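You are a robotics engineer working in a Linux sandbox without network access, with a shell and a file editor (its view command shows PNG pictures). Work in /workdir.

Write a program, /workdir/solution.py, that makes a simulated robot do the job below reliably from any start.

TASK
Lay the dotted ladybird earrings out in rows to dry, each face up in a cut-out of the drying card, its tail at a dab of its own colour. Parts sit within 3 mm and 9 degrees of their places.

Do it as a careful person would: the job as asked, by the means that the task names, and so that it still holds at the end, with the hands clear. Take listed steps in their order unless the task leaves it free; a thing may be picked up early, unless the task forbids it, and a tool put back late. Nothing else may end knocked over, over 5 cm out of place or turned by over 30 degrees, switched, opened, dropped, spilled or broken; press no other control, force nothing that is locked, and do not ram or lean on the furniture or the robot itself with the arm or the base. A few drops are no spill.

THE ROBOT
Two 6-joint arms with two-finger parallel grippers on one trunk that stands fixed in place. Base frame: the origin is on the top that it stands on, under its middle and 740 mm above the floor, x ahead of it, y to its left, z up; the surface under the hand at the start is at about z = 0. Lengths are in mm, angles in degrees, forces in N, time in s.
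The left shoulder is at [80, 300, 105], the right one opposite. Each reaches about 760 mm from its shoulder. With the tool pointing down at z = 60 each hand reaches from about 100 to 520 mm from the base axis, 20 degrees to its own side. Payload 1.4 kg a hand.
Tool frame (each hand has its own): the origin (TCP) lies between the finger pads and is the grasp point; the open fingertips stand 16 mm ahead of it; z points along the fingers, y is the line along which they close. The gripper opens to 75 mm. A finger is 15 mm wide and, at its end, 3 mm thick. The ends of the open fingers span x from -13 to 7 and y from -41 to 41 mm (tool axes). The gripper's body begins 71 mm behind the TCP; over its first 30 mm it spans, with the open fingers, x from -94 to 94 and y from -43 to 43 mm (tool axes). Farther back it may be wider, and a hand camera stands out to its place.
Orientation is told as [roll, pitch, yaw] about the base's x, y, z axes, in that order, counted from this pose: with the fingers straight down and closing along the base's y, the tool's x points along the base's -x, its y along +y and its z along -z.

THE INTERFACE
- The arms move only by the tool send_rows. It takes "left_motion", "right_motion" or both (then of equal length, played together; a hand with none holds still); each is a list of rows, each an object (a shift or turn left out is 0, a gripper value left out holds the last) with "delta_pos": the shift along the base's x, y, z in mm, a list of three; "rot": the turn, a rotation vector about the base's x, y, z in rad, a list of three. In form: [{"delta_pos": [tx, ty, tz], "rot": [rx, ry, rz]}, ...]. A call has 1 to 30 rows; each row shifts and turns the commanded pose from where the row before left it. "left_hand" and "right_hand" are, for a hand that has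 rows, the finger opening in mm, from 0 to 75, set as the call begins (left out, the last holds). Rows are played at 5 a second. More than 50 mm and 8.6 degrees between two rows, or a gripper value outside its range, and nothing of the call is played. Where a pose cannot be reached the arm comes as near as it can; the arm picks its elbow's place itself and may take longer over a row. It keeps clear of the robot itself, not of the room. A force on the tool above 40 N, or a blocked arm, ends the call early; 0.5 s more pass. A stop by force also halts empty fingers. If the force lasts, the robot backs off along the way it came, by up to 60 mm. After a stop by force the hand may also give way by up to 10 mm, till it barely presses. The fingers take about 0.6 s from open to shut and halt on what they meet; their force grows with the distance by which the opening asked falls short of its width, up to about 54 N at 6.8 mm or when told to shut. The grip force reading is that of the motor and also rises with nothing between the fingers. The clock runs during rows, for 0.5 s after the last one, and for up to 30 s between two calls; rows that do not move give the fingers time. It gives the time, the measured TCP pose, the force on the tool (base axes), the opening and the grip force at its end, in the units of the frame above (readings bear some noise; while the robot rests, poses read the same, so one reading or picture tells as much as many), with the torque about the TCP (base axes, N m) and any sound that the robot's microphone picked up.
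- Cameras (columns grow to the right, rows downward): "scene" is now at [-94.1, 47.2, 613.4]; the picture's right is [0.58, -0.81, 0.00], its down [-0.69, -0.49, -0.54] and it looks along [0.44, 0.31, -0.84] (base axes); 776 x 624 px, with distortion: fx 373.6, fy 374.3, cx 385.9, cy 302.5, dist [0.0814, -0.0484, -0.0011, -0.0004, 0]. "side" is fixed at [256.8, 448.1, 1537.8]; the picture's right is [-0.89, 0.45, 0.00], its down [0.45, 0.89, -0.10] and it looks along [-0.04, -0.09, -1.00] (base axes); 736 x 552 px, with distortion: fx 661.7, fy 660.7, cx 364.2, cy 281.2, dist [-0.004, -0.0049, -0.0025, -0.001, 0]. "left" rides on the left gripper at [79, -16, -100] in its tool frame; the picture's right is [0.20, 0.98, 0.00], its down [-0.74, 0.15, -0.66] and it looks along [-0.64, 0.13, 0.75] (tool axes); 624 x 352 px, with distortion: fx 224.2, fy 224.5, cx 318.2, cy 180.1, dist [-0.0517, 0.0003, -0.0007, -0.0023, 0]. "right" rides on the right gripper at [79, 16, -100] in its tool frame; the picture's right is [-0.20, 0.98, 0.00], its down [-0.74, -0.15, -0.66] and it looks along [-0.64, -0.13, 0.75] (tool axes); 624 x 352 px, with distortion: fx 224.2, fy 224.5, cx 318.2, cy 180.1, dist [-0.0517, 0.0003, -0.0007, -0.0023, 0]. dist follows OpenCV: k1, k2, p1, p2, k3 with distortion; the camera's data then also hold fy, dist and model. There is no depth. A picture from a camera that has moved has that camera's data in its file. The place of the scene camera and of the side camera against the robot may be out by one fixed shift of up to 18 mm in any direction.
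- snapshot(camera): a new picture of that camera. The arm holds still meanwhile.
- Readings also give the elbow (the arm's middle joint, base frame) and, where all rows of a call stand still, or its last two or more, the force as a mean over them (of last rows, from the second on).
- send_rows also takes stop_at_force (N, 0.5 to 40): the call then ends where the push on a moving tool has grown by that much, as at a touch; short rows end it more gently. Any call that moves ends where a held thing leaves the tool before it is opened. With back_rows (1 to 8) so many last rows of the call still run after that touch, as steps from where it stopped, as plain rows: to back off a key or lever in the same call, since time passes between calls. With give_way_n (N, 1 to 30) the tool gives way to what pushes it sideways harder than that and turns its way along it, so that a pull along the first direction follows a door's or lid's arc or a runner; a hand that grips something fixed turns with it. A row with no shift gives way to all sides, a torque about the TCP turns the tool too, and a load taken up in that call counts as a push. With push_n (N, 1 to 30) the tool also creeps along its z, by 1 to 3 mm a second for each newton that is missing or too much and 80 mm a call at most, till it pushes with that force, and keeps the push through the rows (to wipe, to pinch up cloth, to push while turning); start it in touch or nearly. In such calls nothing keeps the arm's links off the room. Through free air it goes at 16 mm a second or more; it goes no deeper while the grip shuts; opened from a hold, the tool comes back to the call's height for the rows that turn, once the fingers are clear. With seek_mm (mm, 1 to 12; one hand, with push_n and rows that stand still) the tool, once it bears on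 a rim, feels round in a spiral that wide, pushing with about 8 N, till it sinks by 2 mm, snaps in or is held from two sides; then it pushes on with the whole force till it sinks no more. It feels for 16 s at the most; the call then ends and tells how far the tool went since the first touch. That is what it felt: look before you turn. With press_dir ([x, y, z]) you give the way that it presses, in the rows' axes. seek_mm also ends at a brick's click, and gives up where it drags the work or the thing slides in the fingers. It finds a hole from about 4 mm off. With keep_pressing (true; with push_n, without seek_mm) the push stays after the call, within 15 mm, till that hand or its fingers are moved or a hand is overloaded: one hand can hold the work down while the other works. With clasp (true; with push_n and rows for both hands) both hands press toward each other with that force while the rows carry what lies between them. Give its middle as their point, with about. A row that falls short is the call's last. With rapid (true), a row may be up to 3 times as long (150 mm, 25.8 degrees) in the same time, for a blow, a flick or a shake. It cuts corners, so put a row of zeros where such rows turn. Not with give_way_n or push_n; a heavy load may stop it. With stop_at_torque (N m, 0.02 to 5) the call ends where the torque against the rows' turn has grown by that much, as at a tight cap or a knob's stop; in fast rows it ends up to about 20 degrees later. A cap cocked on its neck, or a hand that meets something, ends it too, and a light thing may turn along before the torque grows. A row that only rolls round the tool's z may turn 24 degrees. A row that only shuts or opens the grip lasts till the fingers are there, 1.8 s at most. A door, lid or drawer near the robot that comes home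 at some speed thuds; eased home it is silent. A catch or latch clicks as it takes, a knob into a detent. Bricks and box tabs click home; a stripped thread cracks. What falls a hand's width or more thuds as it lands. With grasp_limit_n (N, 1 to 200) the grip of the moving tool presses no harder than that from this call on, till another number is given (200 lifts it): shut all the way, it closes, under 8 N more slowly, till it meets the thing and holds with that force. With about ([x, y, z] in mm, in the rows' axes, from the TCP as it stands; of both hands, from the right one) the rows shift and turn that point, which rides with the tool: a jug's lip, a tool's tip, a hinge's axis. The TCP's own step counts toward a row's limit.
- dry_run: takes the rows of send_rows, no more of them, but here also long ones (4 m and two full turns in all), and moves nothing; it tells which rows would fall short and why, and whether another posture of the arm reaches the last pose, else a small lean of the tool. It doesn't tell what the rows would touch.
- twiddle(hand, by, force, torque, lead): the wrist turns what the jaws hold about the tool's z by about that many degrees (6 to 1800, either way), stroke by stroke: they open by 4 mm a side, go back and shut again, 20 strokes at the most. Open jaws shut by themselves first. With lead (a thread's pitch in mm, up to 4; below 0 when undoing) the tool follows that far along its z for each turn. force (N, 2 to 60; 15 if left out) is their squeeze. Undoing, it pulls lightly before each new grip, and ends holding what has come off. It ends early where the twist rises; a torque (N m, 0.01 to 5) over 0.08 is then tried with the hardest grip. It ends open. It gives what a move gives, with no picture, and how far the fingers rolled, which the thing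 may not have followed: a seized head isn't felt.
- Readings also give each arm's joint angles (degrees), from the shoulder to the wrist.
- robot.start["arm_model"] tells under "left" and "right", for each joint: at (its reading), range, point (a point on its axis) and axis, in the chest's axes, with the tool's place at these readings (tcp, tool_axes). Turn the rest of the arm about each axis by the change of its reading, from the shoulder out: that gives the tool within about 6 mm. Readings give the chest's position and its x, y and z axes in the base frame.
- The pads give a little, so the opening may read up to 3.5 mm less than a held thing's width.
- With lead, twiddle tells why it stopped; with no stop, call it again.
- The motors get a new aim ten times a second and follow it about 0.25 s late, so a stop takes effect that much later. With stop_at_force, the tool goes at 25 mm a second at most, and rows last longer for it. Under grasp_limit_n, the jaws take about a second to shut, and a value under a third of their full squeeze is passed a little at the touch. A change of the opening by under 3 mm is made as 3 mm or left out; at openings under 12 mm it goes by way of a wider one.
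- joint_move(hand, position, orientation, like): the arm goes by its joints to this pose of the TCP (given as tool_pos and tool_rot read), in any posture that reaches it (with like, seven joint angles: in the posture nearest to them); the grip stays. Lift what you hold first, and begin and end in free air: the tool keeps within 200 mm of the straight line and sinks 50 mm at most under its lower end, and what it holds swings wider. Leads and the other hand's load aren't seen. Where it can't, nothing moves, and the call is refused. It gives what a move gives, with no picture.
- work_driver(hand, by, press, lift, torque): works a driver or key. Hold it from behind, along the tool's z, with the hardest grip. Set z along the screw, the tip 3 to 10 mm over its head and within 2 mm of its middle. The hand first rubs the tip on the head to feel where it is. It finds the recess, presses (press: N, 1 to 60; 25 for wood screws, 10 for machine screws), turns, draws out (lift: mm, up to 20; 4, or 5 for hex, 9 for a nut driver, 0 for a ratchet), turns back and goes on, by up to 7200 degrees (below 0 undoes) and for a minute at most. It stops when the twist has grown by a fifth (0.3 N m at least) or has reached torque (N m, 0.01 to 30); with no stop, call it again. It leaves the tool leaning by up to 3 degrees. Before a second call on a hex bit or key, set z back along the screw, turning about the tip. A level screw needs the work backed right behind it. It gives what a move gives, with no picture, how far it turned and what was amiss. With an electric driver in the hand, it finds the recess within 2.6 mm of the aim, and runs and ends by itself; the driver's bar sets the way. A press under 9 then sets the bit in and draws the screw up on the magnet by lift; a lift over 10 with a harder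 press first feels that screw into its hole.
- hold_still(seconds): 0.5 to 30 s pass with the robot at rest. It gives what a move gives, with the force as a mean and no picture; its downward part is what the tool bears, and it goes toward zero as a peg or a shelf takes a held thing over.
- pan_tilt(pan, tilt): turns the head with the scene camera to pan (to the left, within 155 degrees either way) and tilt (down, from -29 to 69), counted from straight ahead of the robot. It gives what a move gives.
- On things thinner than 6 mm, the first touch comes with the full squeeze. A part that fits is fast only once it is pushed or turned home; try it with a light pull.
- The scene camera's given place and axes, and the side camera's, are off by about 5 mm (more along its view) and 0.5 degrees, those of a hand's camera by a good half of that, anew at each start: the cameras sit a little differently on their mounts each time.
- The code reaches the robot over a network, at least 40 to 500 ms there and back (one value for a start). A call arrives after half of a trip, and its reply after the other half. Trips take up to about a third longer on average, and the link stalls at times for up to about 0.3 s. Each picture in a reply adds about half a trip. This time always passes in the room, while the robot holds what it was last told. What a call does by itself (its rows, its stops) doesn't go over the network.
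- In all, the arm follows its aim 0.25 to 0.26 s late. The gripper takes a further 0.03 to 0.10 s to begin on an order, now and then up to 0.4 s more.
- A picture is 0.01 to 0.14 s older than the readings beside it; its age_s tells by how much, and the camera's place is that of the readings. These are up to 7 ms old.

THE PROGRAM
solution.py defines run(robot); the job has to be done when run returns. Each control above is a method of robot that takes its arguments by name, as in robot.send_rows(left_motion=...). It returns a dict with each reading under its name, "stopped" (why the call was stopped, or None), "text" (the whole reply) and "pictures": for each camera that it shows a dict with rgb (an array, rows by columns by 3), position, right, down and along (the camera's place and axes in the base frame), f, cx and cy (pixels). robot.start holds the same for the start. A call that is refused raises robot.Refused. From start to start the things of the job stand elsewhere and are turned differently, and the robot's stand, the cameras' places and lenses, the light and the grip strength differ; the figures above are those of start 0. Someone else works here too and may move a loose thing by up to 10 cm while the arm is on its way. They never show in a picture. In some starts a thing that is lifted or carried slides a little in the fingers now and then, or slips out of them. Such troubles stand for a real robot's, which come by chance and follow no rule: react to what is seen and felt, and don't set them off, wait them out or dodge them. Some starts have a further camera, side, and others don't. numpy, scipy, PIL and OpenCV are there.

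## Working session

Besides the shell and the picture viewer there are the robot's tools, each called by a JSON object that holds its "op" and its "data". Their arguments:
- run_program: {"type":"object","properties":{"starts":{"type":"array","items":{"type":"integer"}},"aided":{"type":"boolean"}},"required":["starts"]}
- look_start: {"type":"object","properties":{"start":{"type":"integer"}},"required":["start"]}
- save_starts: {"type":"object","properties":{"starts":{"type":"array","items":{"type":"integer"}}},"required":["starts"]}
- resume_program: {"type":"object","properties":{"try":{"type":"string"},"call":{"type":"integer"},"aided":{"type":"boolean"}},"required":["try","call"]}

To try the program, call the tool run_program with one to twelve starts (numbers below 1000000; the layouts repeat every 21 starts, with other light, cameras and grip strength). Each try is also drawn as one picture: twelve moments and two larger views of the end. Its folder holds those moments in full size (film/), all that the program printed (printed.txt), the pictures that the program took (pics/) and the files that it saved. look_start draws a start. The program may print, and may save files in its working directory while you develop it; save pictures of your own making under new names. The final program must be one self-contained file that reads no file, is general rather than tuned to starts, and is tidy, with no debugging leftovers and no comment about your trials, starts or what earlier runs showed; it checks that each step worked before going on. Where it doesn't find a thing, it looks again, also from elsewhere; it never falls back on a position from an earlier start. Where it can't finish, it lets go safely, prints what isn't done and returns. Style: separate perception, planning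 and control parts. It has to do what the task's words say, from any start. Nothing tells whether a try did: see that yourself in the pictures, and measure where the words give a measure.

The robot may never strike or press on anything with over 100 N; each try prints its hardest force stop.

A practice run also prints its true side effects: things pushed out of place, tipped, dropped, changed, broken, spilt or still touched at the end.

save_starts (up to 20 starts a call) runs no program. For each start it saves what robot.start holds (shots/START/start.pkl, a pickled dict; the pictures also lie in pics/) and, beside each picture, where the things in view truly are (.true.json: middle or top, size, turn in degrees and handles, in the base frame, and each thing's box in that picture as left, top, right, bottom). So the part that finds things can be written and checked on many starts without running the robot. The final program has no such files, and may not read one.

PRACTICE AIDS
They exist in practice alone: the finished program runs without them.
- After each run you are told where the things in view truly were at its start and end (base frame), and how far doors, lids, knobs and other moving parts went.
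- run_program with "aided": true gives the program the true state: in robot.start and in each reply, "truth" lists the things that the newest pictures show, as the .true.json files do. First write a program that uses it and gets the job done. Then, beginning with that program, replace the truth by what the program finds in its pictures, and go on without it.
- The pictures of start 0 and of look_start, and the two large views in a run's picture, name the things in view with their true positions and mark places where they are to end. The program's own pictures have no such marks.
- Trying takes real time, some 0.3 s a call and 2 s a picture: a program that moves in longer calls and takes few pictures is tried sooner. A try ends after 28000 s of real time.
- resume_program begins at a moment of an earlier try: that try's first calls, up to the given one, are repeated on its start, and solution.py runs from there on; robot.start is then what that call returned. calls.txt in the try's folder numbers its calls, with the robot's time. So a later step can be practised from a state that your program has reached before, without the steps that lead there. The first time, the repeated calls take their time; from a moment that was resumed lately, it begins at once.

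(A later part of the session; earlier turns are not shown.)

View /workdir/runs/031_start170/film.png

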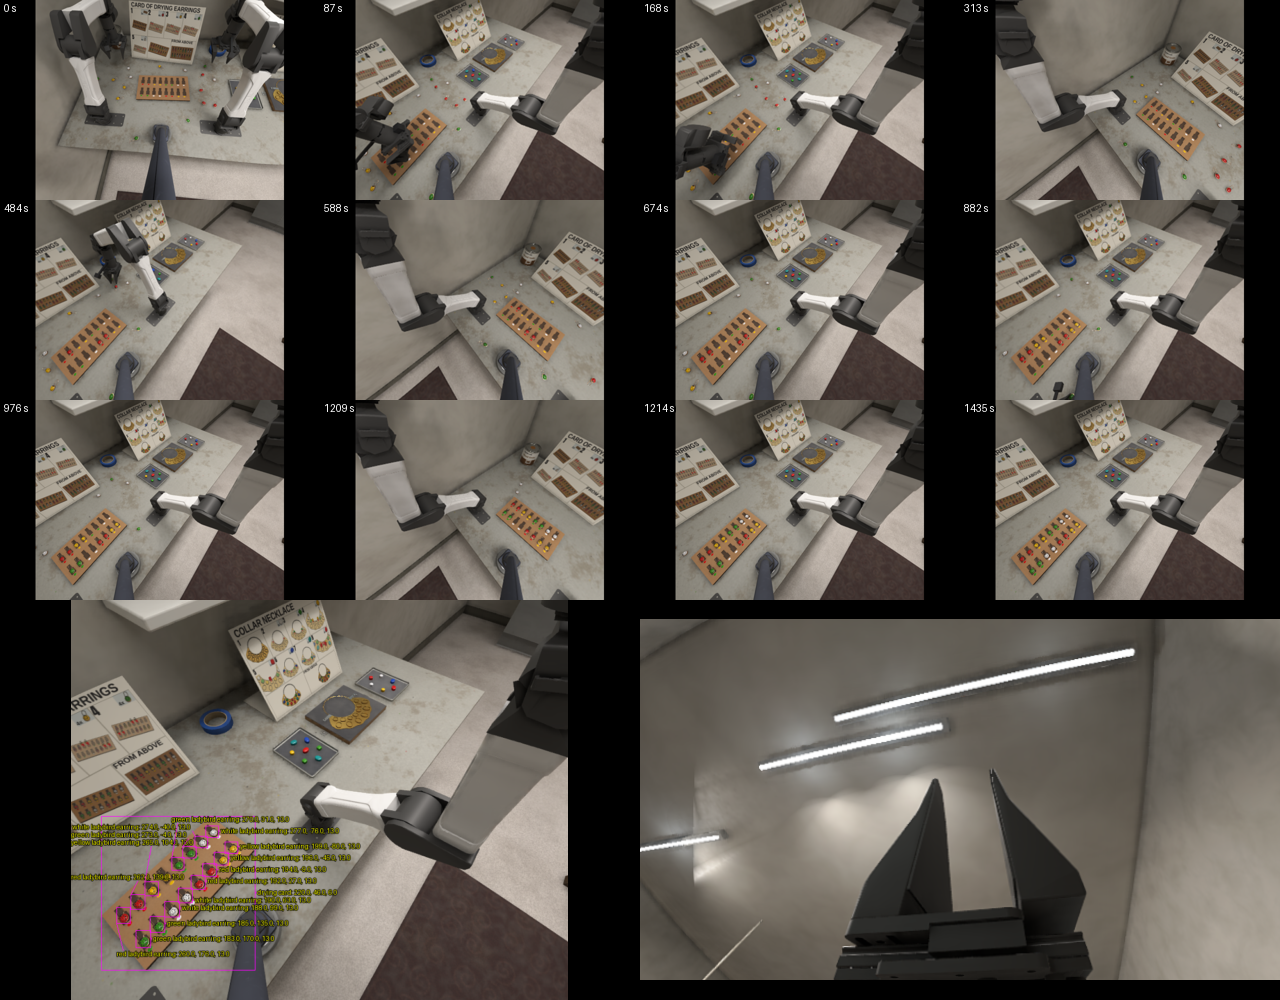

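```bash
cd /workdir; cat > dev/ends.py <<'E'
import sys, glob, re, json, cv2, numpy as np
run=sys.argv[1]; starts=[int(s) for s in sys.argv[2:]]
for s in starts:
    d=f'runs/{run}_start{s}'
    f=sorted(glob.glob(d+'/film/11_*'))[0]
    im=cv2.imread(f); print(s,f,im.shape, [p.split('/')[-1] for p in sorted(glob.glob(d+'/pics/*.png'))[-6:]])
E
python3 dev/ends.py 031 168 169 170 171 172 173 174 175 176 177 178 179; cat dev/load.py | head -60
```

```text
168 runs/031_start168/film/11_1022s.png (400, 640, 3) ['682_left.png', '686_left.png', '690_left.png', '694_left.png', '697_left.png', '700_left.png']
169 runs/031_start169/film/11_1283s.png (400, 640, 3) ['779_left.png', '782_left.png', '785_left.png', '788_left.png', '793_left.png', '797_left.png']
170 runs/031_start170/film/11_1435s.png (400, 640, 3) ['848_left.png', '851_left.png', '855_left.png', '858_left.png', '862_left.png', '865_left.png']
171 runs/031_start171/film/11_1345s.png (400, 640, 3) ['833_left.png', '836_left.png', '839_left.png', '842_left.png', '846_left.png', '849_left.png']
172 runs/031_start172/film/11_1560s.png (400, 640, 3) ['949_left.png', '953_left.png', '956_left.png', '959_left.png', '963_left.png', '967_left.png']
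173 runs/031_start173/film/11_1290s.png (400, 640, 3) ['841_left.png', '844_left.png', '847_left.png', '851_left.png', '855_left.png', '860_left.png']
174 runs/031_start174/film/11_1429s.png (400, 640, 3) ['930_left.png', '933_left.png', '939_scene.png', '941_scene.png', '943_scene.png', '948_right.png']
175 runs/031_start175/film/11_1131s.png (400, 640, 3) ['676_left.png', '679_left.png', '683_left.png', '686_left.png', '689_left.png', '692_left.png']
176 runs/031_start176/film/11_1016s.png (400, 640, 3) ['709_left.png', '712_left.png', '716_left.png', '720_left.png', '723_left.png', '726_left.png']
177 runs/031_start177/film/11_956s.png (400, 640, 3) ['661_left.png', '665_left.png', '669_left.png', '674_left.png', '677_left.png', '680_left.png']
178 runs/031_start178/film/11_1030s.png (400, 640, 3) ['696_left.png', '699_left.png', '702_left.png', '705_left.png', '708_left.png', '712_left.png']
179 runs/031_start179/film/11_1178s.png (400, 640, 3) ['787_left.png', '790_left.png', '793_left.png', '796_left.png', '799_left.png', '803_left.png']
import glob,pickle,json,sys,time
for f in sorted(glob.glob('/workdir/src/[0-8]*.py')): exec(compile(open(f).read(),f,'exec'))
np.set_printoptions(suppress=True,linewidth=190,precision=2)
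deg=np.degrees
def start_of(s): return pickle.load(open(f'/workdir/shots/{s}/start.pkl','rb'))
def truth_of(s):
    th={}
    for f in glob.glob(f'/workdir/shots/{s}/pics/*.true.json'):
        for t in json.load(open(f))['things']: th[(t['name'],tuple(t['centre']))]=t
    return list(th.values())
def save(im,name='a'): cv2.imwrite(f'/workdir/dev/{name}.png',np.clip(im,0,255).astype(np.uint8)[:,:,::-1])
def grid(ims,n):
    ims=list(ims)
    while len(ims)%n: ims.append(ims[0]*0)
    return np.vstack([np.hstack(ims[i:i+n]) for i in range(0,len(ims),n)])
def draw_fit(p,seen,size=200,txt='',mm=32):
    c=apply(seen,np.array([[9,0,3.]]));at=p.pixels(c)[0];r=mm*p.focal[0]/c[0,2];k=size/(2*r)
    M=np.array([[k,0,size/2-k*at[0]],[0,k,size/2-k*at[1]]]);im=np.ascontiguousarray(np.clip(cv2.warpAffine(p.rgb,M,(size,size),flags=cv2.INTER_CUBIC),0,255).astype(np.uint8))
    for P,col in((np.array([(x,s*y,8.5) for x,y,_,_ in MARKS[:3] for s in(-1,1)]),(0,255,255)),(HOOK,(0,80,255)),(np.array([[8.4,0,7.]]),(255,0,255))):
        for u in p.pixels(apply(seen,P))*k+M[:,2]:cv2.circle(im,tuple(int(v) for v in u*16),16,col,-1,cv2.LINE_AA,4)
    for i,t in enumerate(txt.split('\n')):cv2.putText(im,t,(2,11+12*i),0,.38,(255,255,0))
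    return im
def log_of(run): return pickle.load(open(glob.glob(f'/workdir/runs/{run}/log.pkl')[0] if glob.glob(f'/workdir/runs/{run}/log.pkl') else glob.glob(f'/workdir/runs/{run}*/log.pkl')[0],'rb'))
def pic_of(l):
    p=Picture.__new__(Picture);p.rgb=l[3].astype('f');p.focal,p.centre,p.dist,p.read_pose,p.pose=l[4:9];p.tool,p.mount,p.opening,p.tag=l[9],l[10],l[11],l[2];return p
class FakeRobot:
    def __init__(s,st): s.start=st
class Run:
    def __init__(s,name):
        s.dir=(glob.glob(f'/workdir/runs/{name}') or sorted(glob.glob(f'/workdir/runs/{name}*')))[0];s.log=pickle.load(open(s.dir+'/log.pkl','rb'));s.start=s.log[0][1]
        s.files=sorted((f for f in glob.glob(s.dir+'/pics/*.png') if not f.split('/')[-1].startswith('000_')),key=lambda f:int(f.split('/')[-1].split('_')[0]))
        s.info={l[1]:l[2] for l in s.log if l[0]=='pic'};s.trace=open(s.dir+'/trace.txt').read().split('\n')
    def job(s,i):
        d=s.info[i];j=Job(FakeRobot(s.start));sc=j.scene;sc.card,sc.filled,sc.votes,sc.head.numbers=d['card'],d['filled'].copy(),d['votes'].copy(),d['head'];sc.loose=[Earring(*e) for e in d['loose']]
        for a,x in zip(j.arms,d['arms']):
            a.model.adopt(x['numbers']);a.read,a.command,a.held,a.opening,a.parked,a.calibrated=[x[k] for k in 'read command held opening parked calibrated'.split()]
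        return j
    def pic(s,i):
        d=s.info[i];p=Picture.__new__(Picture);f=s.files[i-1] if i else s.dir+'/pics/000_scene.png';assert d['cam'] in f.split('/')[-1],(f,d['cam'])
        p.rgb=cv2.imread(f)[:,:,::-1].astype('f');p.focal,p.centre,p.dist,p.read_pose,p.pose,p.neutral=[d[k] for k in 'focal centre dist read_pose pose neutral'.split()];j=s.job(i);p.job=j;p.cam=d['cam'];p.truth=d['truth'];p.i=i
        if d['cam']=='scene':
            p.hidden=robot_cover(p.pose,[MAST]+[c for a in j.arms for c in arm_capsules(a.kinematics,a.links)],[a.kinematics.base for a in j.arms])
        else:
            p.arm=j.arms[d['cam']=='right'];p.hidden=hand_cover(p.arm.model.mount,p.arm.opening)
        return p
    def at(s,word): return [(int(l[6:].split()[0]),l) for l in s.trace if word in l and l[5:6]=='p']
def label(im,t):
    im=np.ascontiguousarray(np.clip(im,0,255).astype(np.uint8));cv2.putText(im,str(t),(3,14),0,.5,(255,255,0));return im
def true_card(T):
    c=[t for t in T or [] if 'card' in t['name']];return flat_pose(*c[0]['centre'][:2],rad(c[0]['yaw']+90),CARD_TOP) if c else None
def true_ears(T):
    return [(flat_pose(*t['centre'][:2],rad(t['yaw']+90),t['centre'][2]-5)@pose(place=(-11,0,0)),COLOURS.index(t['name'].split()[0]),t) for t in T or [] if 'lady' in t['name']]
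def set_pic(o):
    p=Picture.__new__(Picture);p.rgb=o['rgb'].astype('f');p.focal,p.centre,p.dist=o['lens'];p.pose,p.read_pose,p.neutral=o['pose'],o['read_pose'],o['neutral'];p.hidden=hand_cover(o['mount'],o['opening']);return p
def load_sets(pat='*'): return [o for f in sorted(glob.glob(f'/workdir/dev/sets/{pat}.pkl')) for o in pickle.load(open(f,'rb'))]
def with_room(R,i):
    """job at picture i, with the room from the last survey before it"""
    job=R.job(i);S=[k for k in R.info if 0<k<=i and R.info[k]['cam']=='scene'][-3:];L=job.scene.loose;job.scene.loose=[]
    job.scene.survey([R.pic(k) for k in S],[]);job.scene.loose=L;return job
```

```bash
cd /workdir; sed -n 1,700p solution.py
```

```text
"""Lay the ladybird earrings into the cut-outs of the drying card.

Parts: geometry, perception, planning, control and the job that ties them together.
Lengths are in mm and angles in radians unless a name says otherwise.
"""
import re
from contextlib import suppress
from copy import copy
from dataclasses import dataclass

import cv2
import numpy as np
from scipy import ndimage
from scipy.optimize import least_squares
from scipy.spatial.distance import cdist
from scipy.spatial.transform import Rotation

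rad = np.radians


# ======================================================================================
# Geometry: poses, cameras and the arm's kinematics
# ======================================================================================

def axis_turn(axis, angle):
    """Rotation matrices about coordinate axis 0, 1 or 2; angle may be an array."""
    angle = np.asarray(angle, float)
    i, j = (axis + 1) % 3, (axis + 2) % 3
    m = np.zeros(angle.shape + (3, 3))
    m[..., axis, axis] = 1.0
    m[..., i, i] = m[..., j, j] = np.cos(angle)
    m[..., j, i] = np.sin(angle)
    m[..., i, j] = -np.sin(angle)
    return m


def pose(turn=np.eye(3), place=(0.0, 0.0, 0.0)):
    """4x4 poses from rotation matrices and positions (both may be batches)."""
    turn, place = np.asarray(turn, float), np.asarray(place, float)
    m = np.zeros(np.broadcast_shapes(turn.shape[:-2], place.shape[:-1]) + (4, 4))
    m[..., :3, :3], m[..., :3, 3], m[..., 3, 3] = turn, place, 1.0
    return m


def flat_pose(x, y, yaw, z=0.0):
    x, y, yaw, z = np.broadcast_arrays(x, y, yaw, z)
    return pose(axis_turn(2, yaw), np.stack([x, y, z], -1))


def step_pose(step):
    """The pose of a six-vector: shift, then rotation vector."""
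    step = np.asarray(step, float)
    return pose(Rotation.from_rotvec(step[..., 3:]).as_matrix(), step[..., :3])


def pose_step(m):
    return np.concatenate([m[..., :3, 3], Rotation.from_matrix(m[..., :3, :3]).as_rotvec()], -1)


def inverse(m):
    turn = np.swapaxes(m[..., :3, :3], -1, -2)
    return pose(turn, -(turn @ m[..., :3, 3:])[..., 0])


def apply(m, points):
    return points @ np.swapaxes(m[..., :3, :3], -1, -2) + m[..., None, :3, 3]


def raised(m, height):
    return pose(place=(0.0, 0.0, height)) @ m


def yaw_of(m):
    return np.arctan2(m[..., 1, 0], m[..., 0, 0])


def wrapped(angle):
    return (angle + np.pi) % (2 * np.pi) - np.pi


def apart(a, b):
    """Level distance between two poses."""
    return np.linalg.norm(a[..., :2, 3] - b[..., :2, 3], axis=-1)


def sight_slope(camera, place):
    """How far the line of sight from a camera's pose to a place runs in x and y for each mm that it falls."""
    way = place - camera[..., :3, 3]
    return way[..., :2] / -way[..., 2:]


def levelled(m, z):
    return flat_pose(m[0, 3], m[1, 3], yaw_of(m), z)


def to_segment(points, a, b):
    way = b - a
    part = np.clip(((points - a) * way).sum(-1) / (way * way).sum(-1), 0, 1)
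    return np.linalg.norm(points - a - part[..., None] * way, axis=-1)


def to_box(points, half):
    """Distance from a box round the origin; negative inside it."""
    out = np.abs(points) - half
    return np.linalg.norm(np.maximum(out, 0), axis=-1) + np.minimum(out.max(-1), 0)


def disk(radius):
    size = 2 * max(1, int(round(radius))) + 1
    return cv2.getStructuringElement(cv2.MORPH_ELLIPSE, (size, size))


class Picture:
    """An image with its lens, the camera pose as read, and the best estimate of that pose.

    neutral is the bare table's colour in it; hidden tells which points of the camera's frame
    lie behind the robot.
    """

    def __init__(self, data):
        self.rgb = np.asarray(data["rgb"], np.float32)
        self.focal = np.array([data["f"], data.get("fy", data["f"])], float)
        self.centre = np.array([data["cx"], data["cy"]], float)
        self.dist = np.array(data.get("dist", np.zeros(5)), float)
        axes = np.array([data["right"], data["down"], data["along"]], float).T
        self.read_pose = pose(Rotation.from_matrix(axes).as_matrix(), data["position"])
        self.pose = self.read_pose
        self.neutral = np.median(self.rgb.reshape(-1, 3), 0)
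        self.hidden = lambda points: np.zeros(points.shape[:-1], bool)

    def pixels(self, points):
        """Pixels of points given in the camera's frame; far outside if they are not in front."""
        depth = np.maximum(points[..., 2], 1e-3)
        x, y = points[..., 0] / depth, points[..., 1] / depth
        k1, k2, p1, p2, k3 = self.dist
        r2 = x * x + y * y
        gain = 1 + r2 * (k1 + r2 * (k2 + r2 * k3))
        uv = np.stack([x * gain + 2 * p1 * x * y + p2 * (r2 + 2 * x * x),
                       y * gain + p1 * (r2 + 2 * y * y) + 2 * p2 * x * y], -1)
        widest = 1.35 * np.linalg.norm(self.centre / self.focal)
        return np.where((r2 < widest ** 2)[..., None], uv * self.focal + self.centre, -1e4)

    def inside(self, uv, margin=2):
        size = np.array(self.rgb.shape[1::-1])
        return np.all((uv >= margin) & (uv <= size - 1 - margin), -1)

    def shows(self, points, margin=2):
        """Which points, given in the camera's frame, are in view."""
        clear = self.inside(self.pixels(points), margin)
        clear[clear] = ~self.hidden(points[clear])
        return clear


def sample(image, uv):
    """Bilinear samples of an image at pixels of any array shape."""
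    flat = np.asarray(uv, np.float32).reshape(-1, 2)
    layers = image[None] if image.ndim == 2 else np.moveaxis(image, -1, 0)
    values = [ndimage.map_coordinates(layer, flat.T[::-1], order=1, mode="nearest")
              for layer in layers]
    return np.stack(values, -1).reshape(uv.shape[:-1] + image.shape[2:])


class TopView:
    """Pictures laid on a level plane, white-balanced; each cell comes from the one that faces it best."""

    def __init__(self, pictures, middle, half, scale, z):
        self.scale, self.corner = scale, np.asarray(middle) - half
        rows, columns = np.indices((2 * np.asarray(half)[::-1] / scale).astype(int) + 1)
        self.points = np.dstack([self.corner[0] + scale * columns, self.corner[1] + scale * rows, z + 0 * rows])
        self.rgb = np.ones(rows.shape + (3,), np.float32)
        self.source, facing = np.full(rows.shape, -1), np.zeros(rows.shape)
        for index, picture in enumerate(pictures):
            points = apply(inverse(picture.pose), self.points)
            cosine = points[..., 2] / np.linalg.norm(points, axis=-1)
            better = cosine > facing
            better[better] = picture.shows(points[better])
            self.rgb[better] = sample(picture.rgb, picture.pixels(points[better])) / picture.neutral
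            self.source[better], facing[better] = index, cosine[better]
        self.valid = self.source >= 0

    def blurred(self, image, width):
        """The mean over the valid cells within about width mm."""
        weight = self.valid.astype(np.float32).reshape(self.valid.shape + (1,) * (image.ndim - 2))
        total, weight = (cv2.GaussianBlur(np.float32(layers), (0, 0), width / self.scale).reshape(layers.shape)
                         for layers in (image * weight, weight))
        return total / np.maximum(weight, 1e-3)

    def cells(self, points):
        """Row and column indices of the cells nearest to these points."""
        at = np.rint((np.asarray(points)[..., :2] - self.corner) / self.scale).astype(int)
        return tuple(np.clip(at[..., 1 - k], 0, size - 1) for k, size in enumerate(self.valid.shape))


TOOL_DOWN = np.diag([-1.0, 1.0, -1.0])
WRIST_TO_TCP = np.array([44.3, 0.0, 166.2])
TIP_DEPTH = 16.0
TIP = np.array([0.0, 0.0, TIP_DEPTH])


class Kinematics:
    """One arm. Its joints: azimuth, shoulder, elbow, wrist pitch, wrist lean, tool roll."""

    SHOULDER, UPPER, FORE, BEND, WRIST = 20.0, 264.0, 252.24, np.arctan2(60.0, 245.0), 74.0

    def __init__(self, start, hand):
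        model = start["arm_model"][hand]
        self.base = np.array(model["point"][0][:2] + [round(start["chest position"][2])], float)
        limits = rad(np.array(model["range"], float)[[0, 1, 3, 4, 5, 6]])
        limits[0] = np.sort(limits[0] * np.sign(model["axis"][0][2]))
        limits[4] -= np.pi / 2
        self.low, self.high = limits.T

    def frames(self, q):
        """Poses of upper arm, forearm, wrist link and tool for joint angles q (may be a batch)."""
        q = np.asarray(q, float)

        def link(turn, length=0.0, offset=0.0):
            return pose(turn, (offset, 0.0, length))

        upper = (pose(axis_turn(2, q[..., 0]), self.base)
                 @ link(axis_turn(1, q[..., 1]), offset=self.SHOULDER))
        fore = upper @ link(axis_turn(1, q[..., 2] - self.BEND), self.UPPER)
        wrist = fore @ link(axis_turn(1, q[..., 3] + self.BEND), self.FORE)
        tool = (wrist @ link(axis_turn(0, q[..., 4]) @ axis_turn(2, q[..., 5]), self.WRIST)
                @ pose(place=WRIST_TO_TCP))
        return upper, fore, wrist, tool

    def tool(self, q):
        return self.frames(q)[3]

    def stance(self, q):
        """Postures as azimuth, the wrist's reach, the fingertips' height, pitch, lean and roll."""
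        tool = self.tool(q)
        wrist = tool[..., :3, 3] - tool[..., :3, :3] @ WRIST_TO_TCP - self.base
        return np.stack([q[..., 0], np.hypot(wrist[..., 0], wrist[..., 1]), (tool @ np.r_[TIP, 1])[..., 2],
                         q[..., 1:4].sum(-1), q[..., 4], q[..., 5]], -1)

    def posture(self, stance):
        """Joint angles for stances, elbow up; NaN where one is out of reach."""
        azimuth, reach, height, pitch, lean, roll = np.moveaxis(stance, -1, 0)
        drop = (axis_turn(1, pitch) @ axis_turn(0, lean) @ axis_turn(2, roll) @ (WRIST_TO_TCP + TIP))[..., 2]
        out = reach - self.SHOULDER - self.WRIST * np.sin(pitch)
        up = height - drop - self.base[2] - self.WRIST * np.cos(pitch)
        cosine = (out ** 2 + up ** 2 - self.UPPER ** 2 - self.FORE ** 2) / (2 * self.UPPER * self.FORE)
        bend = np.arccos(np.where(np.abs(cosine) <= 1, cosine, np.nan))
        shoulder = np.arctan2(out, up) - np.arctan2(self.FORE * np.sin(bend),
                                                    self.UPPER + self.FORE * np.cos(bend))
        elbow = bend + self.BEND
        return np.stack([azimuth, shoulder, elbow, pitch - shoulder - elbow, lean, roll], -1)

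    def joints(self, tool):
        """Joint angles for tool poses."""
        wrist = tool[..., :3, 3] - tool[..., :3, :3] @ WRIST_TO_TCP - self.base
        azimuth = np.arctan2(wrist[..., 1], wrist[..., 0])
        m = axis_turn(2, -azimuth) @ tool[..., :3, :3]
        return self.posture(np.stack([
            azimuth, np.hypot(wrist[..., 0], wrist[..., 1]), (tool @ np.r_[TIP, 1])[..., 2],
            np.arctan2(m[..., 0, 2], m[..., 2, 2]) % (2 * np.pi), -np.arcsin(np.clip(m[..., 1, 2], -1, 1)),
            np.arctan2(m[..., 1, 0], m[..., 1, 1])], -1))

    def slack(self, q):
        """The least angle to a joint's end or to a stretched elbow; negative if out of reach."""
        room = np.minimum(q - self.low, self.high - q).min(-1)
        return np.nan_to_num(np.minimum(room, q[..., 2] - self.BEND - rad(12)), nan=-1.0)


# The robot's own bulk. Capsules are (one end, other end, radius), spheres (x, y, z, radius).

MAST = (np.array([-10.0, 0.0, 0.0]), np.array([-150.0, 0.0, 560.0]), 38.0)
MAST_FOOT = (np.array([-28.0, 0.0, 44.0]), np.array([0.0, 0.0, 38.0]), 53.0)
PLATE_HALF = np.array([36.0, 101.0])
STAND = (np.array([0.0, -68.0, 43.0]), np.array([0.0, 68.0, 43.0]), 45.0)      # from the middle of the plate
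UPPER_ARM = (np.array([8.0, 0.0, 33.0]), np.array([-44.0, 0.0, 254.0]), 42.0)   # in its own frame
SHOULDER_RADIUS = 47.0
WRIST_SPHERES = np.array([(-65.0, 0, 74, 36), (0, 0, 0, 38), (0, 0, 40, 35)])
FINGERTIP_SPHERES = 8          # so many of the hand's spheres, the first, may rest on the table
FORE_SPHERES = np.array([(-8.0, 0, 0, 55), (-50, 0, 15, 48), (-35, 0, 85, 40), (-22, 0, 145, 38), (-10, 0, 200, 36)])


def hand_spheres(opening, lens):
    """Spheres that fill the hand, in the tool frame; lens is the camera's place there."""
    inner = opening / 2
    wide = max(inner + 30, 45)
    fingers = [(x, side * (inner + out), z, radius)
               for xs, out, z, radius in (((-4, 4), 1.7, 13.5, 2.5), ((-12, 2), 2.5, 2, 4),
                                          ((-22, 2), 4, -12, 6), ((-42, 0), 13, -43, 11))
               for x in xs for side in (-1, 1)]
    slab = [(x, y, -72, 16) for x in (-82, -44, -6) for y in np.linspace(16 - wide, wide - 16, 4)]
    corners = [(-89, y, -55, 5) for y in (-36, 0, 36)]
    motor = [(-44, 0, z, 32) for z in (-105, -135, -170)]
    camera = [(lens[0] + 5, 1.2 * lens[1], lens[2] - 14, 18), (25, lens[1] / 2, -115, 10), (52, lens[1], -112, 10)]
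    return np.array(fingers + corners + slab + motor + camera, float)


def arm_capsules(kinematics, q):
    """Capsules that enclose an arm at these joint angles."""
    upper, fore, wrist, tool = kinematics.frames(q)
    shoulder, elbow, lens = upper[:3, 3], fore[:3, 3], apply(tool, np.array([[85.0, 0, -110]]))[0]
    knuckle = apply(fore, FORE_SPHERES[1:2, :3])[0]
    palm, motor = apply(tool, np.array([[-40.0, 0, -68], -WRIST_TO_TCP]))
    return [(kinematics.base * (1, 1, 0), shoulder, SHOULDER_RADIUS), (shoulder, (shoulder + elbow) / 2, 36.0),
            ((shoulder + 2 * elbow) / 3, elbow, 55.0), (elbow, knuckle, 55.0), (knuckle, wrist[:3, 3], 42.0),
            (wrist[:3, 3], motor, 42.0), (motor, apply(wrist, WRIST_SPHERES[:1, :3])[0], 42.0),
            (motor, palm, 65.0), (palm, tool[:3, 3], 42.0), (palm, lens, 35.0)]


# ======================================================================================
# Perception: the hand in its own camera
# ======================================================================================
# Cross-sections of a finger in the tool frame: z, far x, near x, thickness.

FINGER = np.array([(-48.0, -34.0, 6.2, 22.5), (-12.0, -27.8, 6.4, 7.3), (TIP_DEPTH, -6.4, 5.85, 2.6)])
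FINGER_GAP = 0.35


def finger_section(z):
    return [np.interp(z, FINGER[:, 0], column) for column in FINGER.T[1:]]


def hand_cover(mount, opening, margin=1.0):
    """A test of which points, given in the camera's frame, the hand hides."""
    eye, x = mount[:3, 3], np.linspace(7.0, -35.0, 15)

    def hidden(points):
        way = apply(mount, points) - eye
        part = (x - eye[0]) / np.minimum(way[..., :1], -1e-3)
        y, z = np.abs(eye[1] + part * way[..., 1:2]), eye[2] + part * way[..., 2:]
        far, _, thickness = finger_section(z)
        depth = y - opening / 2 - FINGER_GAP
        finger = (z < TIP_DEPTH + margin) & (x > far - margin) & (depth > -margin) & (depth < thickness + margin)
        body = (z < FINGER[0, 0] + 2) & (y < 65)
        return ((finger | body) & (part < 1)).any(-1)

    return hidden


def finger_outline(opening):
    """Points on the outline of the wide-open fingers, and the way out of the finger at each."""
< truncated lines 339-420 >
...axis=1)[:, None] + 1e-9)
    outward = ((picture.pixels(apply(seen, points + 0.5 * normals)) - at) * across).sum(1)
    across *= np.sign(outward)[:, None]
    steps = np.arange(-reach - 1, reach + 1.01, 0.25)
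    profile = sample(image, at[:, None] + steps[None, :, None] * across[:, None])
    rise = profile[:, 8:] - profile[:, :-8]
    best = rise.argmax(1)
    rows, peak = np.arange(len(best)), np.clip(best, 2, rise.shape[1] - 3)
    before, top, after = (rise[rows, peak + k] for k in (-2, 0, 2))
    shift = steps[peak + 4] + 0.25 * (before - after) / np.minimum(before - 2 * top + after, -1e-6)
    found = (best == peak) & (top > 3 + 0.12 * np.abs(profile).max(1)) & (np.abs(shift) < reach)
    return points[found], (at + shift[:, None] * across)[found], across[found]


def fit_card(picture, seen, reaches=(6, 4, 2.5, 2)):
    """Refine the card's pose in the camera's frame on its edges; None if too few are found."""
    image = cv2.GaussianBlur(picture.rgb[..., 0] - picture.rgb[..., 2], (0, 0), 0.6)
    prior = np.diag([1 / 8.0] * 3 + [1 / rad(3)] * 3)
    for reach in reaches:
        points = apply(seen, EDGE_POINTS)
        keep = picture.shows(points, reach + 2)
        if keep.sum() < 40:
            return None
        points, edge, across = find_edges(picture, image, seen, reach, keep)
        if len(points) < 30:
            return None
        weights = np.ones(len(points))
        for _ in range(5):
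            trials = seen @ step_pose(np.vstack([np.zeros(6), np.diag([1e-2] * 3 + [1e-4] * 3)]))
            errors = ((picture.pixels(apply(trials, points)) - edge) * across).sum(-1)
            jacobian = ((errors[1:] - errors[0]).T / ([1e-2] * 3 + [1e-4] * 3))
            weights = 1 / (1 + (errors[0] / (reach / 6)) ** 2)
            weight = (jacobian.T * weights) @ jacobian
            seen = seen @ step_pose(-np.linalg.solve(weight + prior ** 2, (jacobian.T * weights) @ errors[0]))
    count = int((np.abs(errors[0]) < 0.7).sum())
    return CardFit(seen, count / keep.sum(), count)


def card_template(scale, size):
    """What the card adds to card_clues, as weights; the middle of the image is its middle."""
    x, y = (np.indices((size, size))[::-1] - (size - 1) / 2) * scale

    def box(x0, x1, y0, half):
        return (x > x0) & (x < x1) & (np.abs(y - y0) < half)

    face = box(-CARD_HALF[0], CARD_HALF[0], 0, CARD_HALF[1])
    border = box(-CARD_HALF[0] - 12, CARD_HALF[0] + 12, 0, CARD_HALF[1] + 12) & ~face
    slots, dabs = np.zeros_like(face), np.zeros_like(face)
    for (tail, middle, _), dab in zip(SLOT_TAILS, DABS):
        for end, half in (SLOT_WIDE, SLOT_NARROW):
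            slots |= box(tail, tail + end, middle, half)
        dabs |= np.hypot(x - dab[0], y - dab[1]) < 5
    top = face & ~slots & ~dabs
    return np.dstack([0.4 * top - 1.0 * border, 0.4 * top - 1.0 * slots, 3.0 * dabs - 0.1 * top]).astype(np.float32)


def card_clues(top):
    """Per cell of a top view: how brown it is, how much lighter than its surroundings, how dab-like."""
    view, valid, scale = 128 * top.rgb, top.valid, top.scale
    brown = np.clip((warmth(view) - 0.12) / 0.15, 0, 1) * (view[..., 1] > view[..., 2])
    light = np.log(view[..., 0] + 8)
    lighter = np.clip((light - cv2.GaussianBlur(light, (0, 0), 14 / scale)) / 0.25, -1, 1)
    hue = view / (view.sum(-1, keepdims=True) + 24)
    card_hue = np.median(hue[brown > 0.9], 0) if (brown > 0.9).any() else hue.mean((0, 1))
    odd = np.clip(np.linalg.norm(hue - card_hue, axis=-1) / 0.15, 0, 1) * (view.max(-1) > 50)
    among_brown = np.clip(2 * cv2.GaussianBlur(brown, (0, 0), 12 / scale) - 0.5, 0, 1)
    return (np.dstack([brown, lighter * among_brown, odd * among_brown]) * valid[..., None]).astype(np.float32)


def search_card(pictures, middle, half, yaws):
    """The card's pose that best explains the pictures, within half of middle and among yaws."""
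    scale, size = 2.5, 153
    clues = card_clues(TopView(pictures, middle, np.asarray(half) + scale * (size - 1) / 2, scale, CARD_TOP))
    template, best = card_template(scale, size), (-np.inf, None)
    for yaw in yaws:
        turn = cv2.getRotationMatrix2D(((size - 1) / 2,) * 2, -np.degrees(yaw), 1.0)
        scores = cv2.matchTemplate(clues, cv2.warpAffine(template, turn, (size, size)), cv2.TM_CCORR)
        _, score, _, at = cv2.minMaxLoc(scores)
        if score > best[0]:
            best = (score, flat_pose(*(np.asarray(middle) - half + scale * np.array(at)), yaw, CARD_TOP))
    return best[1]


# The log ratio of each dab's colour to the card's, at its deepest and when paled by glare.
DEEP_TINTS = np.array([(0.15, -1.6, -1.5), (0.33, 0.37, -2.8), (-1.05, 0.12, -1.1), (0.48, 0.72, 1.1)])
PALE_TINTS = np.array([(0.22, -0.55, -0.35), (0.33, 0.4, -0.2), (-0.55, 0.2, -0.25), (0.25, 0.5, 0.8)])


def read_dabs(picture, seen):
    """Each dab's index in COLOURS, judged against the card beside it; -1 where it can't be told."""
    ring = 2.2 * axis_turn(2, np.arange(6) * np.pi / 3)[:, :, 0]
    offsets = np.vstack([ring, [(0, 0, 0), (0, 12, 0), (0, -12, 0), (-9, 0, 0)]])
    points = apply(seen, (DABS[:, None] + offsets).reshape(-1, 3))
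    clear = picture.shows(points)
    colours = sample(picture.rgb, picture.pixels(points)).reshape(len(DABS), -1, 3)
    tint = np.log((np.median(colours[:, :7], 1) + 4) / (np.median(colours[:, 7:], 1) + 4))
    misses = to_segment(tint[:, None], DEEP_TINTS, PALE_TINTS)
    sure = clear.reshape(len(DABS), -1).all(1) & (misses.min(1) < 0.5 * np.linalg.norm(tint, axis=1))
    return np.where(sure, misses.argmin(1), -1)


def dab_votes(picture, seen, dabs):
    """How many dabs show the colour known for them, less twice those that show another."""
    read = read_dabs(picture, seen)
    both = (read >= 0) & (dabs >= 0)
    return int((read == dabs)[both].sum() - 2 * (read != dabs)[both].sum())


def settle_card(picture, seen, dabs):
    """Fit the card from a rough pose that may be out by whole cut-outs."""
    reaches = (10, 8, 6, 4, 2.5, 2)
    first = fit_card(picture, seen, reaches)
    if first is None:
        return None
    shifts = [(78.0 * row, 36.0 * column, 0.0) for row in (-1, 0, 1) for column in range(-4, 5)]
    poses = [first.seen @ pose(place=shift) for shift in sorted(shifts, key=np.linalg.norm)]
    poses.sort(key=lambda m: -dab_votes(picture, m, dabs))
    fits = [fit for fit in (fit_card(picture, m, reaches[2:]) for m in poses[:4]) if fit]
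    return max(fits, default=None,
               key=lambda fit: fit.share + 0.02 * dab_votes(picture, fit.seen, dabs))


# ======================================================================================
# Perception: the earrings
# ======================================================================================
# Earring frame: origin in the middle of the body's underside, x toward the hook, z up.

DOME_MIDDLE, DOME_HALF = np.array([0.0, 0.0, 4.5]), np.array([10.2, 8.3, 5.0])
RIM_HALF = np.array([11.0, 9.0])
MARKS = ((-5.7, 2.95, 1.3, 1.3), (-1.47, 5.15, 1.3, 1.25), (3.1, 3.55, 1.3, 1.3),   # x, |y| and half axes:
         (8.4, 0.0, 2.0, 3.9), (-3.0, 0.0, 9.0, 0.3))                               # dots, head and seam
HOOK_CORNERS = np.array([(11.1, 2.5), (15.0, 5.0), (29.2, 4.9), (32.05, 2.1)])
HOOK_HEIGHT = 0.6


def dome_points(step=0.9, blur=0.55):
    """Points on the dome, and how much paint, rather than black, shows round each."""
    x, y = np.meshgrid(np.arange(-12, 12.01, 0.1), np.arange(-9.9, 9.91, 0.1))
    black = np.any([np.hypot((x - mx) / a, (np.abs(y) - my) / b) < 1 for mx, my, a, b in MARKS], 0)
    paint = ndimage.gaussian_filter(1.0 - black, 10 * blur)
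    x, y, paint = (grid[::round(10 * step), ::round(10 * step)] for grid in (x, y, paint))
    out = np.hypot(x / DOME_HALF[0], y / DOME_HALF[1])
    inside = out < 0.95
    return np.c_[x[inside], y[inside], DOME_MIDDLE[2] + DOME_HALF[2] * np.sqrt(1 - out[inside] ** 2)], paint[inside]


def hook_points():
    """Points along the wire loop."""
    corners = HOOK_CORNERS
    parts = ((0, (0.5,)), (1, np.linspace(0.05, 0.95, 8)), (2, (0.3, 0.7)))
    half = [corners[i] + part * (corners[i + 1] - corners[i]) for i, along in parts for part in along]
    half += [corners[3] * (1, part) for part in (0.25, 0.75)]
    return np.array([(x, side * y, HOOK_HEIGHT) for x, y in half for side in (-1, 1)])


DOME, DOME_PAINT = dome_points()
HOOK = hook_points()
RIM = np.array([(*RIM_HALF * (np.cos(angle), np.sin(angle)), 3.6) for angle in np.arange(32) * np.pi / 16])
PAINT_CHANNELS = np.float32([(1.0, -0.3, -0.3), (0.5, 0.5, -0.5), (-0.3, 1.0, -0.3), (0.3, 0.35, 0.35)])
PAINT_HUES = np.float32([(0.67, 0.17, 0.16), (0.5, 0.4, 0.1), (0.27, 0.53, 0.2), (0.33, 0.33, 0.34)])
GOLD_HUE = np.float32([0.45, 0.32, 0.23])


def hue_of(rgb):
    return (rgb + 0.02) / (rgb + 0.02).sum(-1, keepdims=True)


def behind_dome(points, eye, size=0.98):
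    """Whether the dome stands between the eye and these points (earring frame)."""
    start, way = (points - DOME_MIDDLE) / DOME_HALF, (eye[..., None, :] - points) / DOME_HALF
    nearest = np.maximum(-(start * way).sum(-1) / (way * way).sum(-1), 0)
    return np.linalg.norm(start + nearest[..., None] * way, axis=-1) < size


def with_domes(picture, poses):
    """The picture, with what lies behind earrings at these poses counted as hidden."""
    frames = [inverse(m) @ picture.pose for m in poses]
    covered = copy(picture)
    covered.hidden = lambda points: np.any(
        [picture.hidden(points)] + [behind_dome(apply(m, points), m[:3, 3], 1.2) for m in frames], 0)
    return covered


@dataclass
class EarringFit:
    seen: np.ndarray          # the earring's pose in the camera's frame
    colour: int               # the colour that its paint comes nearest to
    pattern: float            # how well dots, seam and head match, up to 1
    score: float              # the same with what outline and hook add

    @property
    def sound(self):
        """Whether this is an earring, seen from its face."""
        return self.pattern > 0.45 and self.score > 0.92


class EarringView:
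    """The part of a picture round an earring of some colour, as evidence for its parts."""

    ZOOM = 3
    WEIGHTS = (1.0, 0.4, 0.5)
    STEPS = np.r_[[0.1] * 3, [0.005] * 3]

    def __init__(self, picture, seen, colour):
        self.picture = picture
        middle = apply(seen, DOME_MIDDLE[None])
        self.scale = self.ZOOM * picture.focal[0] / middle[0, 2]
        reach = int(55 * self.scale / self.ZOOM)
        at = np.clip(picture.pixels(middle)[0], 0, np.array(picture.rgb.shape[1::-1]) - 1).astype(int)
        self.corner = np.maximum(at - reach, 0)
        crop = picture.rgb[self.corner[1]:at[1] + reach, self.corner[0]:at[0] + reach] / np.float32(picture.neutral)
        rgb = np.maximum(cv2.resize(crop, None, fx=self.ZOOM, fy=self.ZOOM, interpolation=cv2.INTER_CUBIC), 0)
        self.marks = np.maximum(self.blurred(rgb @ PAINT_CHANNELS[colour], 0.3), 0) + 0.01
        hue = hue_of(self.blurred(rgb, 0.4))
        to_paint, to_gold = (np.linalg.norm(hue - other, axis=-1) for other in (PAINT_HUES[colour], GOLD_HUE))
        self.paint = 2 * to_gold / (to_paint + to_gold)
        light = np.log(self.blurred(rgb, 0.25) + 0.12)
        wire = np.tanh(np.maximum(self.ridges(light[..., 0] - light[..., 2], 1.5) / 0.2,
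                                  self.ridges(light[..., 0], 1.2) / 0.4))
        self.wire, self.wide_wire = 1.3 * self.blurred(wire, 0.4), 1.9 * self.blurred(wire, 0.9)

    def blurred(self, image, width):
        return cv2.GaussianBlur(image, (0, 0), width * self.scale)

    def ridges(self, image, radius):
        return cv2.morphologyEx(image, cv2.MORPH_TOPHAT, disk(radius * self.scale))

    def visible(self, seen):
        """The points of dome, rim and hook that show at this pose, and the dome's pattern at its points."""
        eye = inverse(seen)[:3, 3]
        normals = (DOME - DOME_MIDDLE) / DOME_HALF ** 2
        facing = normals @ eye / np.linalg.norm(normals, axis=1) / np.linalg.norm(eye)
        shown = self.picture.shows(apply(seen, np.vstack([DOME, RIM, HOOK])))
        dome, rim, hook = np.split(shown, np.cumsum([len(DOME), len(RIM)]))
        dome &= facing > 0.2
        hook &= ~behind_dome(HOOK + (0, 0, 0.4), eye, 1.05)
        rim &= ~behind_dome(RIM, eye, 1.05)
        return DOME[dome], RIM[rim], HOOK[hook], DOME_PAINT[dome], facing[dome]

    def evidence(self, seen, steps, visible, rough=False):
        """How clearly pattern, outline and hook show at the poses that these small steps lead to."""
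        dome, rim, hook, paint, facing = visible
        if len(dome) < 40 or len(rim) < 4:
            return np.zeros((len(steps), 3))
        trials = seen @ step_pose(np.vstack([np.zeros(6), np.diag(self.STEPS)]))
        uv = (self.picture.pixels(apply(trials, np.vstack([dome, rim, hook]))) - self.corner + 0.5) * self.ZOOM - 0.5
        uv = np.float32(uv[0] + np.tensordot(steps / self.STEPS, uv[1:] - uv[0], 1))
        on_dome, on_rim, on_hook = np.split(uv, np.cumsum([len(dome), len(rim)]), 1)

        def look_up(image, at):
            return cv2.remap(image, np.ascontiguousarray(at), None, cv2.INTER_LINEAR, borderMode=cv2.BORDER_REPLICATE)

        x, y, z = (dome / DOME_HALF).T
        weights = np.sqrt(facing / facing.sum())
        shading = np.linalg.qr(weights[:, None] * np.c_[np.ones(len(x)), x, y, z, x * x, x * y])[0]
        marks = look_up(self.marks, on_dome)
        marks = weights * np.log(np.vstack([paint, marks / marks.mean(1, keepdims=True)]) + 0.5)
        marks -= marks @ shading @ shading.T
        pattern = marks[1:] @ marks[0] / np.sqrt((marks[0] @ marks[0]) * ((marks[1:] ** 2).sum(1) + 0.03 ** 2))
        inner = facing * (paint > 0.9)
        outline = look_up(self.paint, on_dome) @ inner / inner.sum() - look_up(self.paint, on_rim).mean(1)
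        wire = look_up(self.wide_wire if rough else self.wire, on_hook).sum(1) if len(hook) else np.zeros(len(steps))
        return np.c_[pattern, outline, wire / max(len(hook), 14)]

    def search(self, seen, reach, yaws):
        """The best poses, with unlike yaws, among shifts up to reach in the earring's own plane."""
        shifts = np.arange(-reach, reach + 0.1, 1.0)
        steps = np.array([(x, y, 0, 0, 0, 0) for x in shifts for y in shifts if np.hypot(x, y) < reach + 1])
        found = []
        for yaw in yaws:
            turned = seen @ flat_pose(0, 0, yaw)
            scores = self.evidence(turned, steps, self.visible(turned), True) @ self.WEIGHTS
            found.append((scores.max(), yaw, turned @ step_pose(steps[scores.argmax()])))
        best = []
        for _, yaw, m in sorted(found, key=lambda entry: -entry[0]):
            if all(abs(wrapped(yaw - other)) > rad(20) for other, _ in best):
                best.append((yaw, m))
        return [m for _, m in best[:2]]

    def refine(self, seen, spread):
        """Climb to the best pose; spread says how freely each of its six numbers may change."""
```

```bash
cd /workdir; cat > dev/ends.py <<'E'
import sys, glob, cv2, numpy as np
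run=sys.argv[1]; starts=[int(s) for s in sys.argv[2:]]
tiles=[]
for s in starts:
    d=f'runs/{run}_start{s}'
    im=cv2.imread(sorted(glob.glob(d+'/film/11_*'))[0])
    b,g,r=[im[...,k].astype('f') for k in range(3)]
    m=((r-b)/(r+b+1)>0.25)&(r>70)&(g>b)
    m=cv2.morphologyEx(m.astype('u1'),cv2.MORPH_CLOSE,np.ones((9,9),'u1'))
    n,lab,st,c=cv2.connectedComponentsWithStats(m)
    # the card: brown patch with most strongly green and red spots
    gr=(g>1.25*r)&(g>1.4*b)
    k=max(range(1,n),key=lambda i:(gr&(cv2.dilate((lab==i).astype('u1'),np.ones((7,7),'u1'))>0)).sum()*(st[i,4]>1500))
    ys,xs=np.nonzero(lab==k);(cx,cy),(w,h),a=cv2.minAreaRect(np.c_[xs,ys].astype('f'))
    if w<h:w,h,a=h,w,a+90
    z=500/(w+14);M=cv2.getRotationMatrix2D((cx,cy),a,z);M[:,2]+=(260-cx,130-cy)
    t=cv2.warpAffine(im,M,(520,260),flags=cv2.INTER_CUBIC);cv2.putText(t,str(s),(3,16),0,.6,(0,255,255),2);tiles.append(t)
cv2.imwrite('dev/a.png',np.vstack([np.hstack(tiles[i:i+3]) for i in range(0,len(tiles),3)]))
E
python3 dev/ends.py 031 168 169 170 171 172 173 174 175 176 177 178 179
```

```text
(no output)
```

View /workdir/dev/a.png

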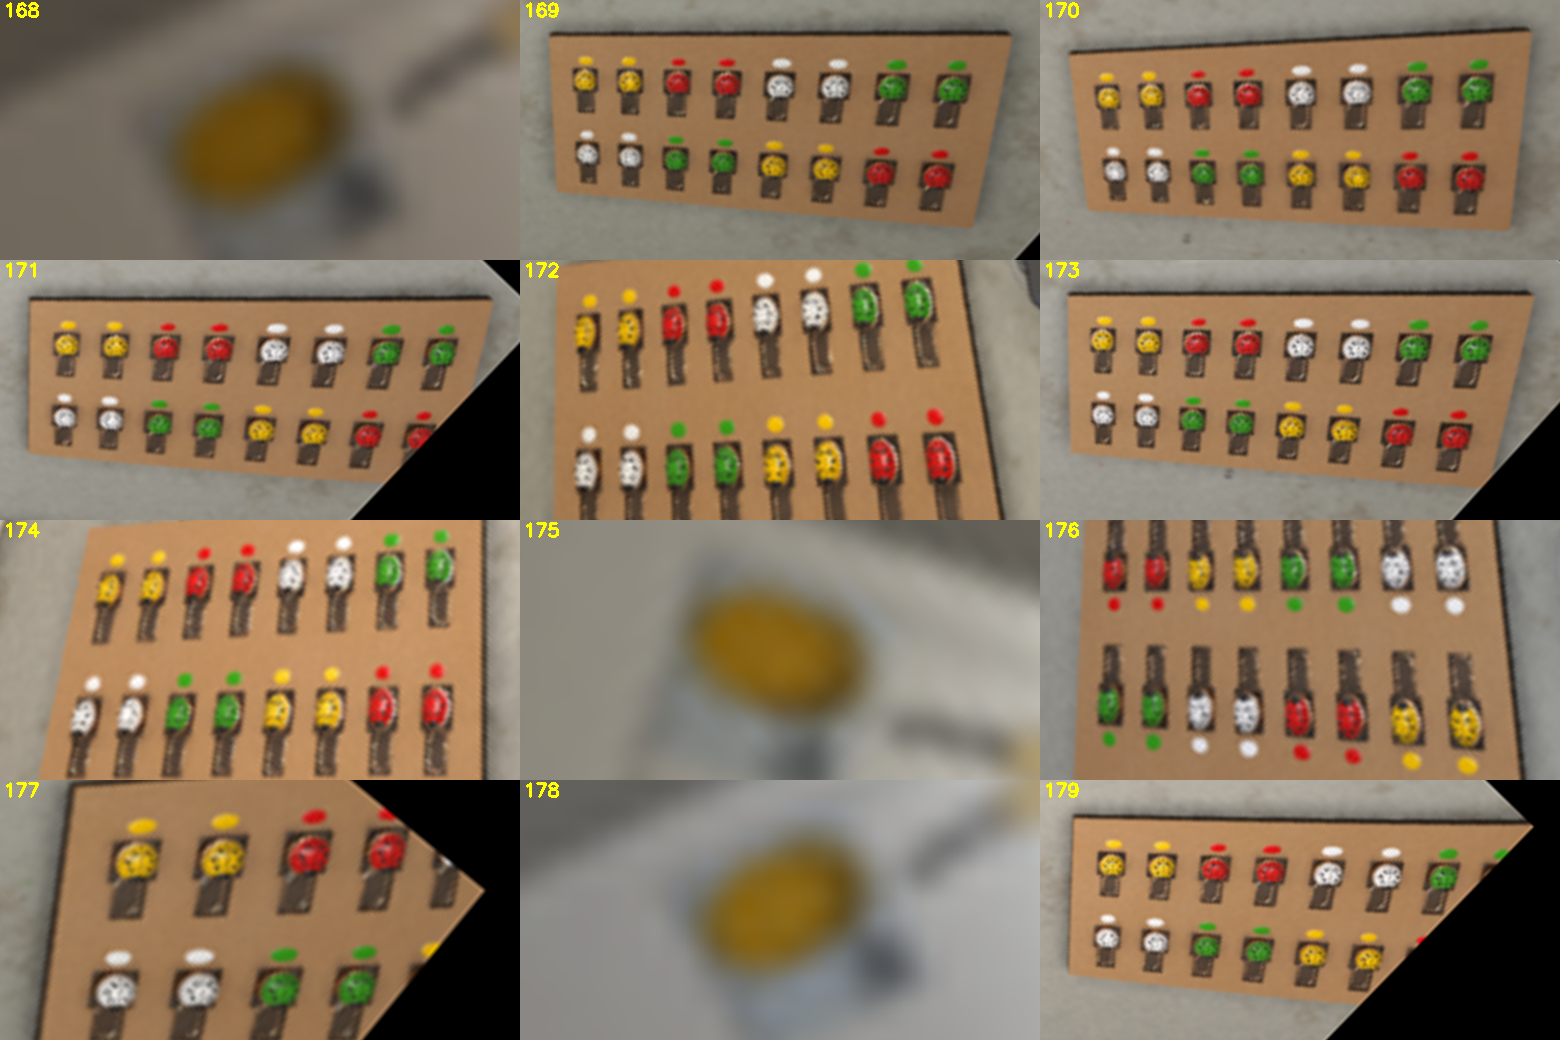

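```bash
cd /workdir; cat > dev/ends2.py <<'E'
import sys, glob, cv2, numpy as np
tiles=[]
for s in (168,175,178,177,179,171):
    fs=sorted(glob.glob(f'runs/031_start{s}/pics/*_left.png')+glob.glob(f'runs/031_start{s}/pics/*_right.png'),key=lambda f:int(f.split('/')[-1].split('_')[0]))
    t=cv2.resize(cv2.imread(fs[-1]),None,fx=1.3,fy=1.3,interpolation=cv2.INTER_CUBIC);cv2.putText(t,str(s),(3,18),0,.7,(0,255,255),2);tiles.append(t)
cv2.imwrite('dev/a.png',np.vstack([np.hstack(tiles[i:i+2]) for i in range(0,len(tiles),2)]))
E
python3 dev/ends2.py
```

```text
(no output)
```

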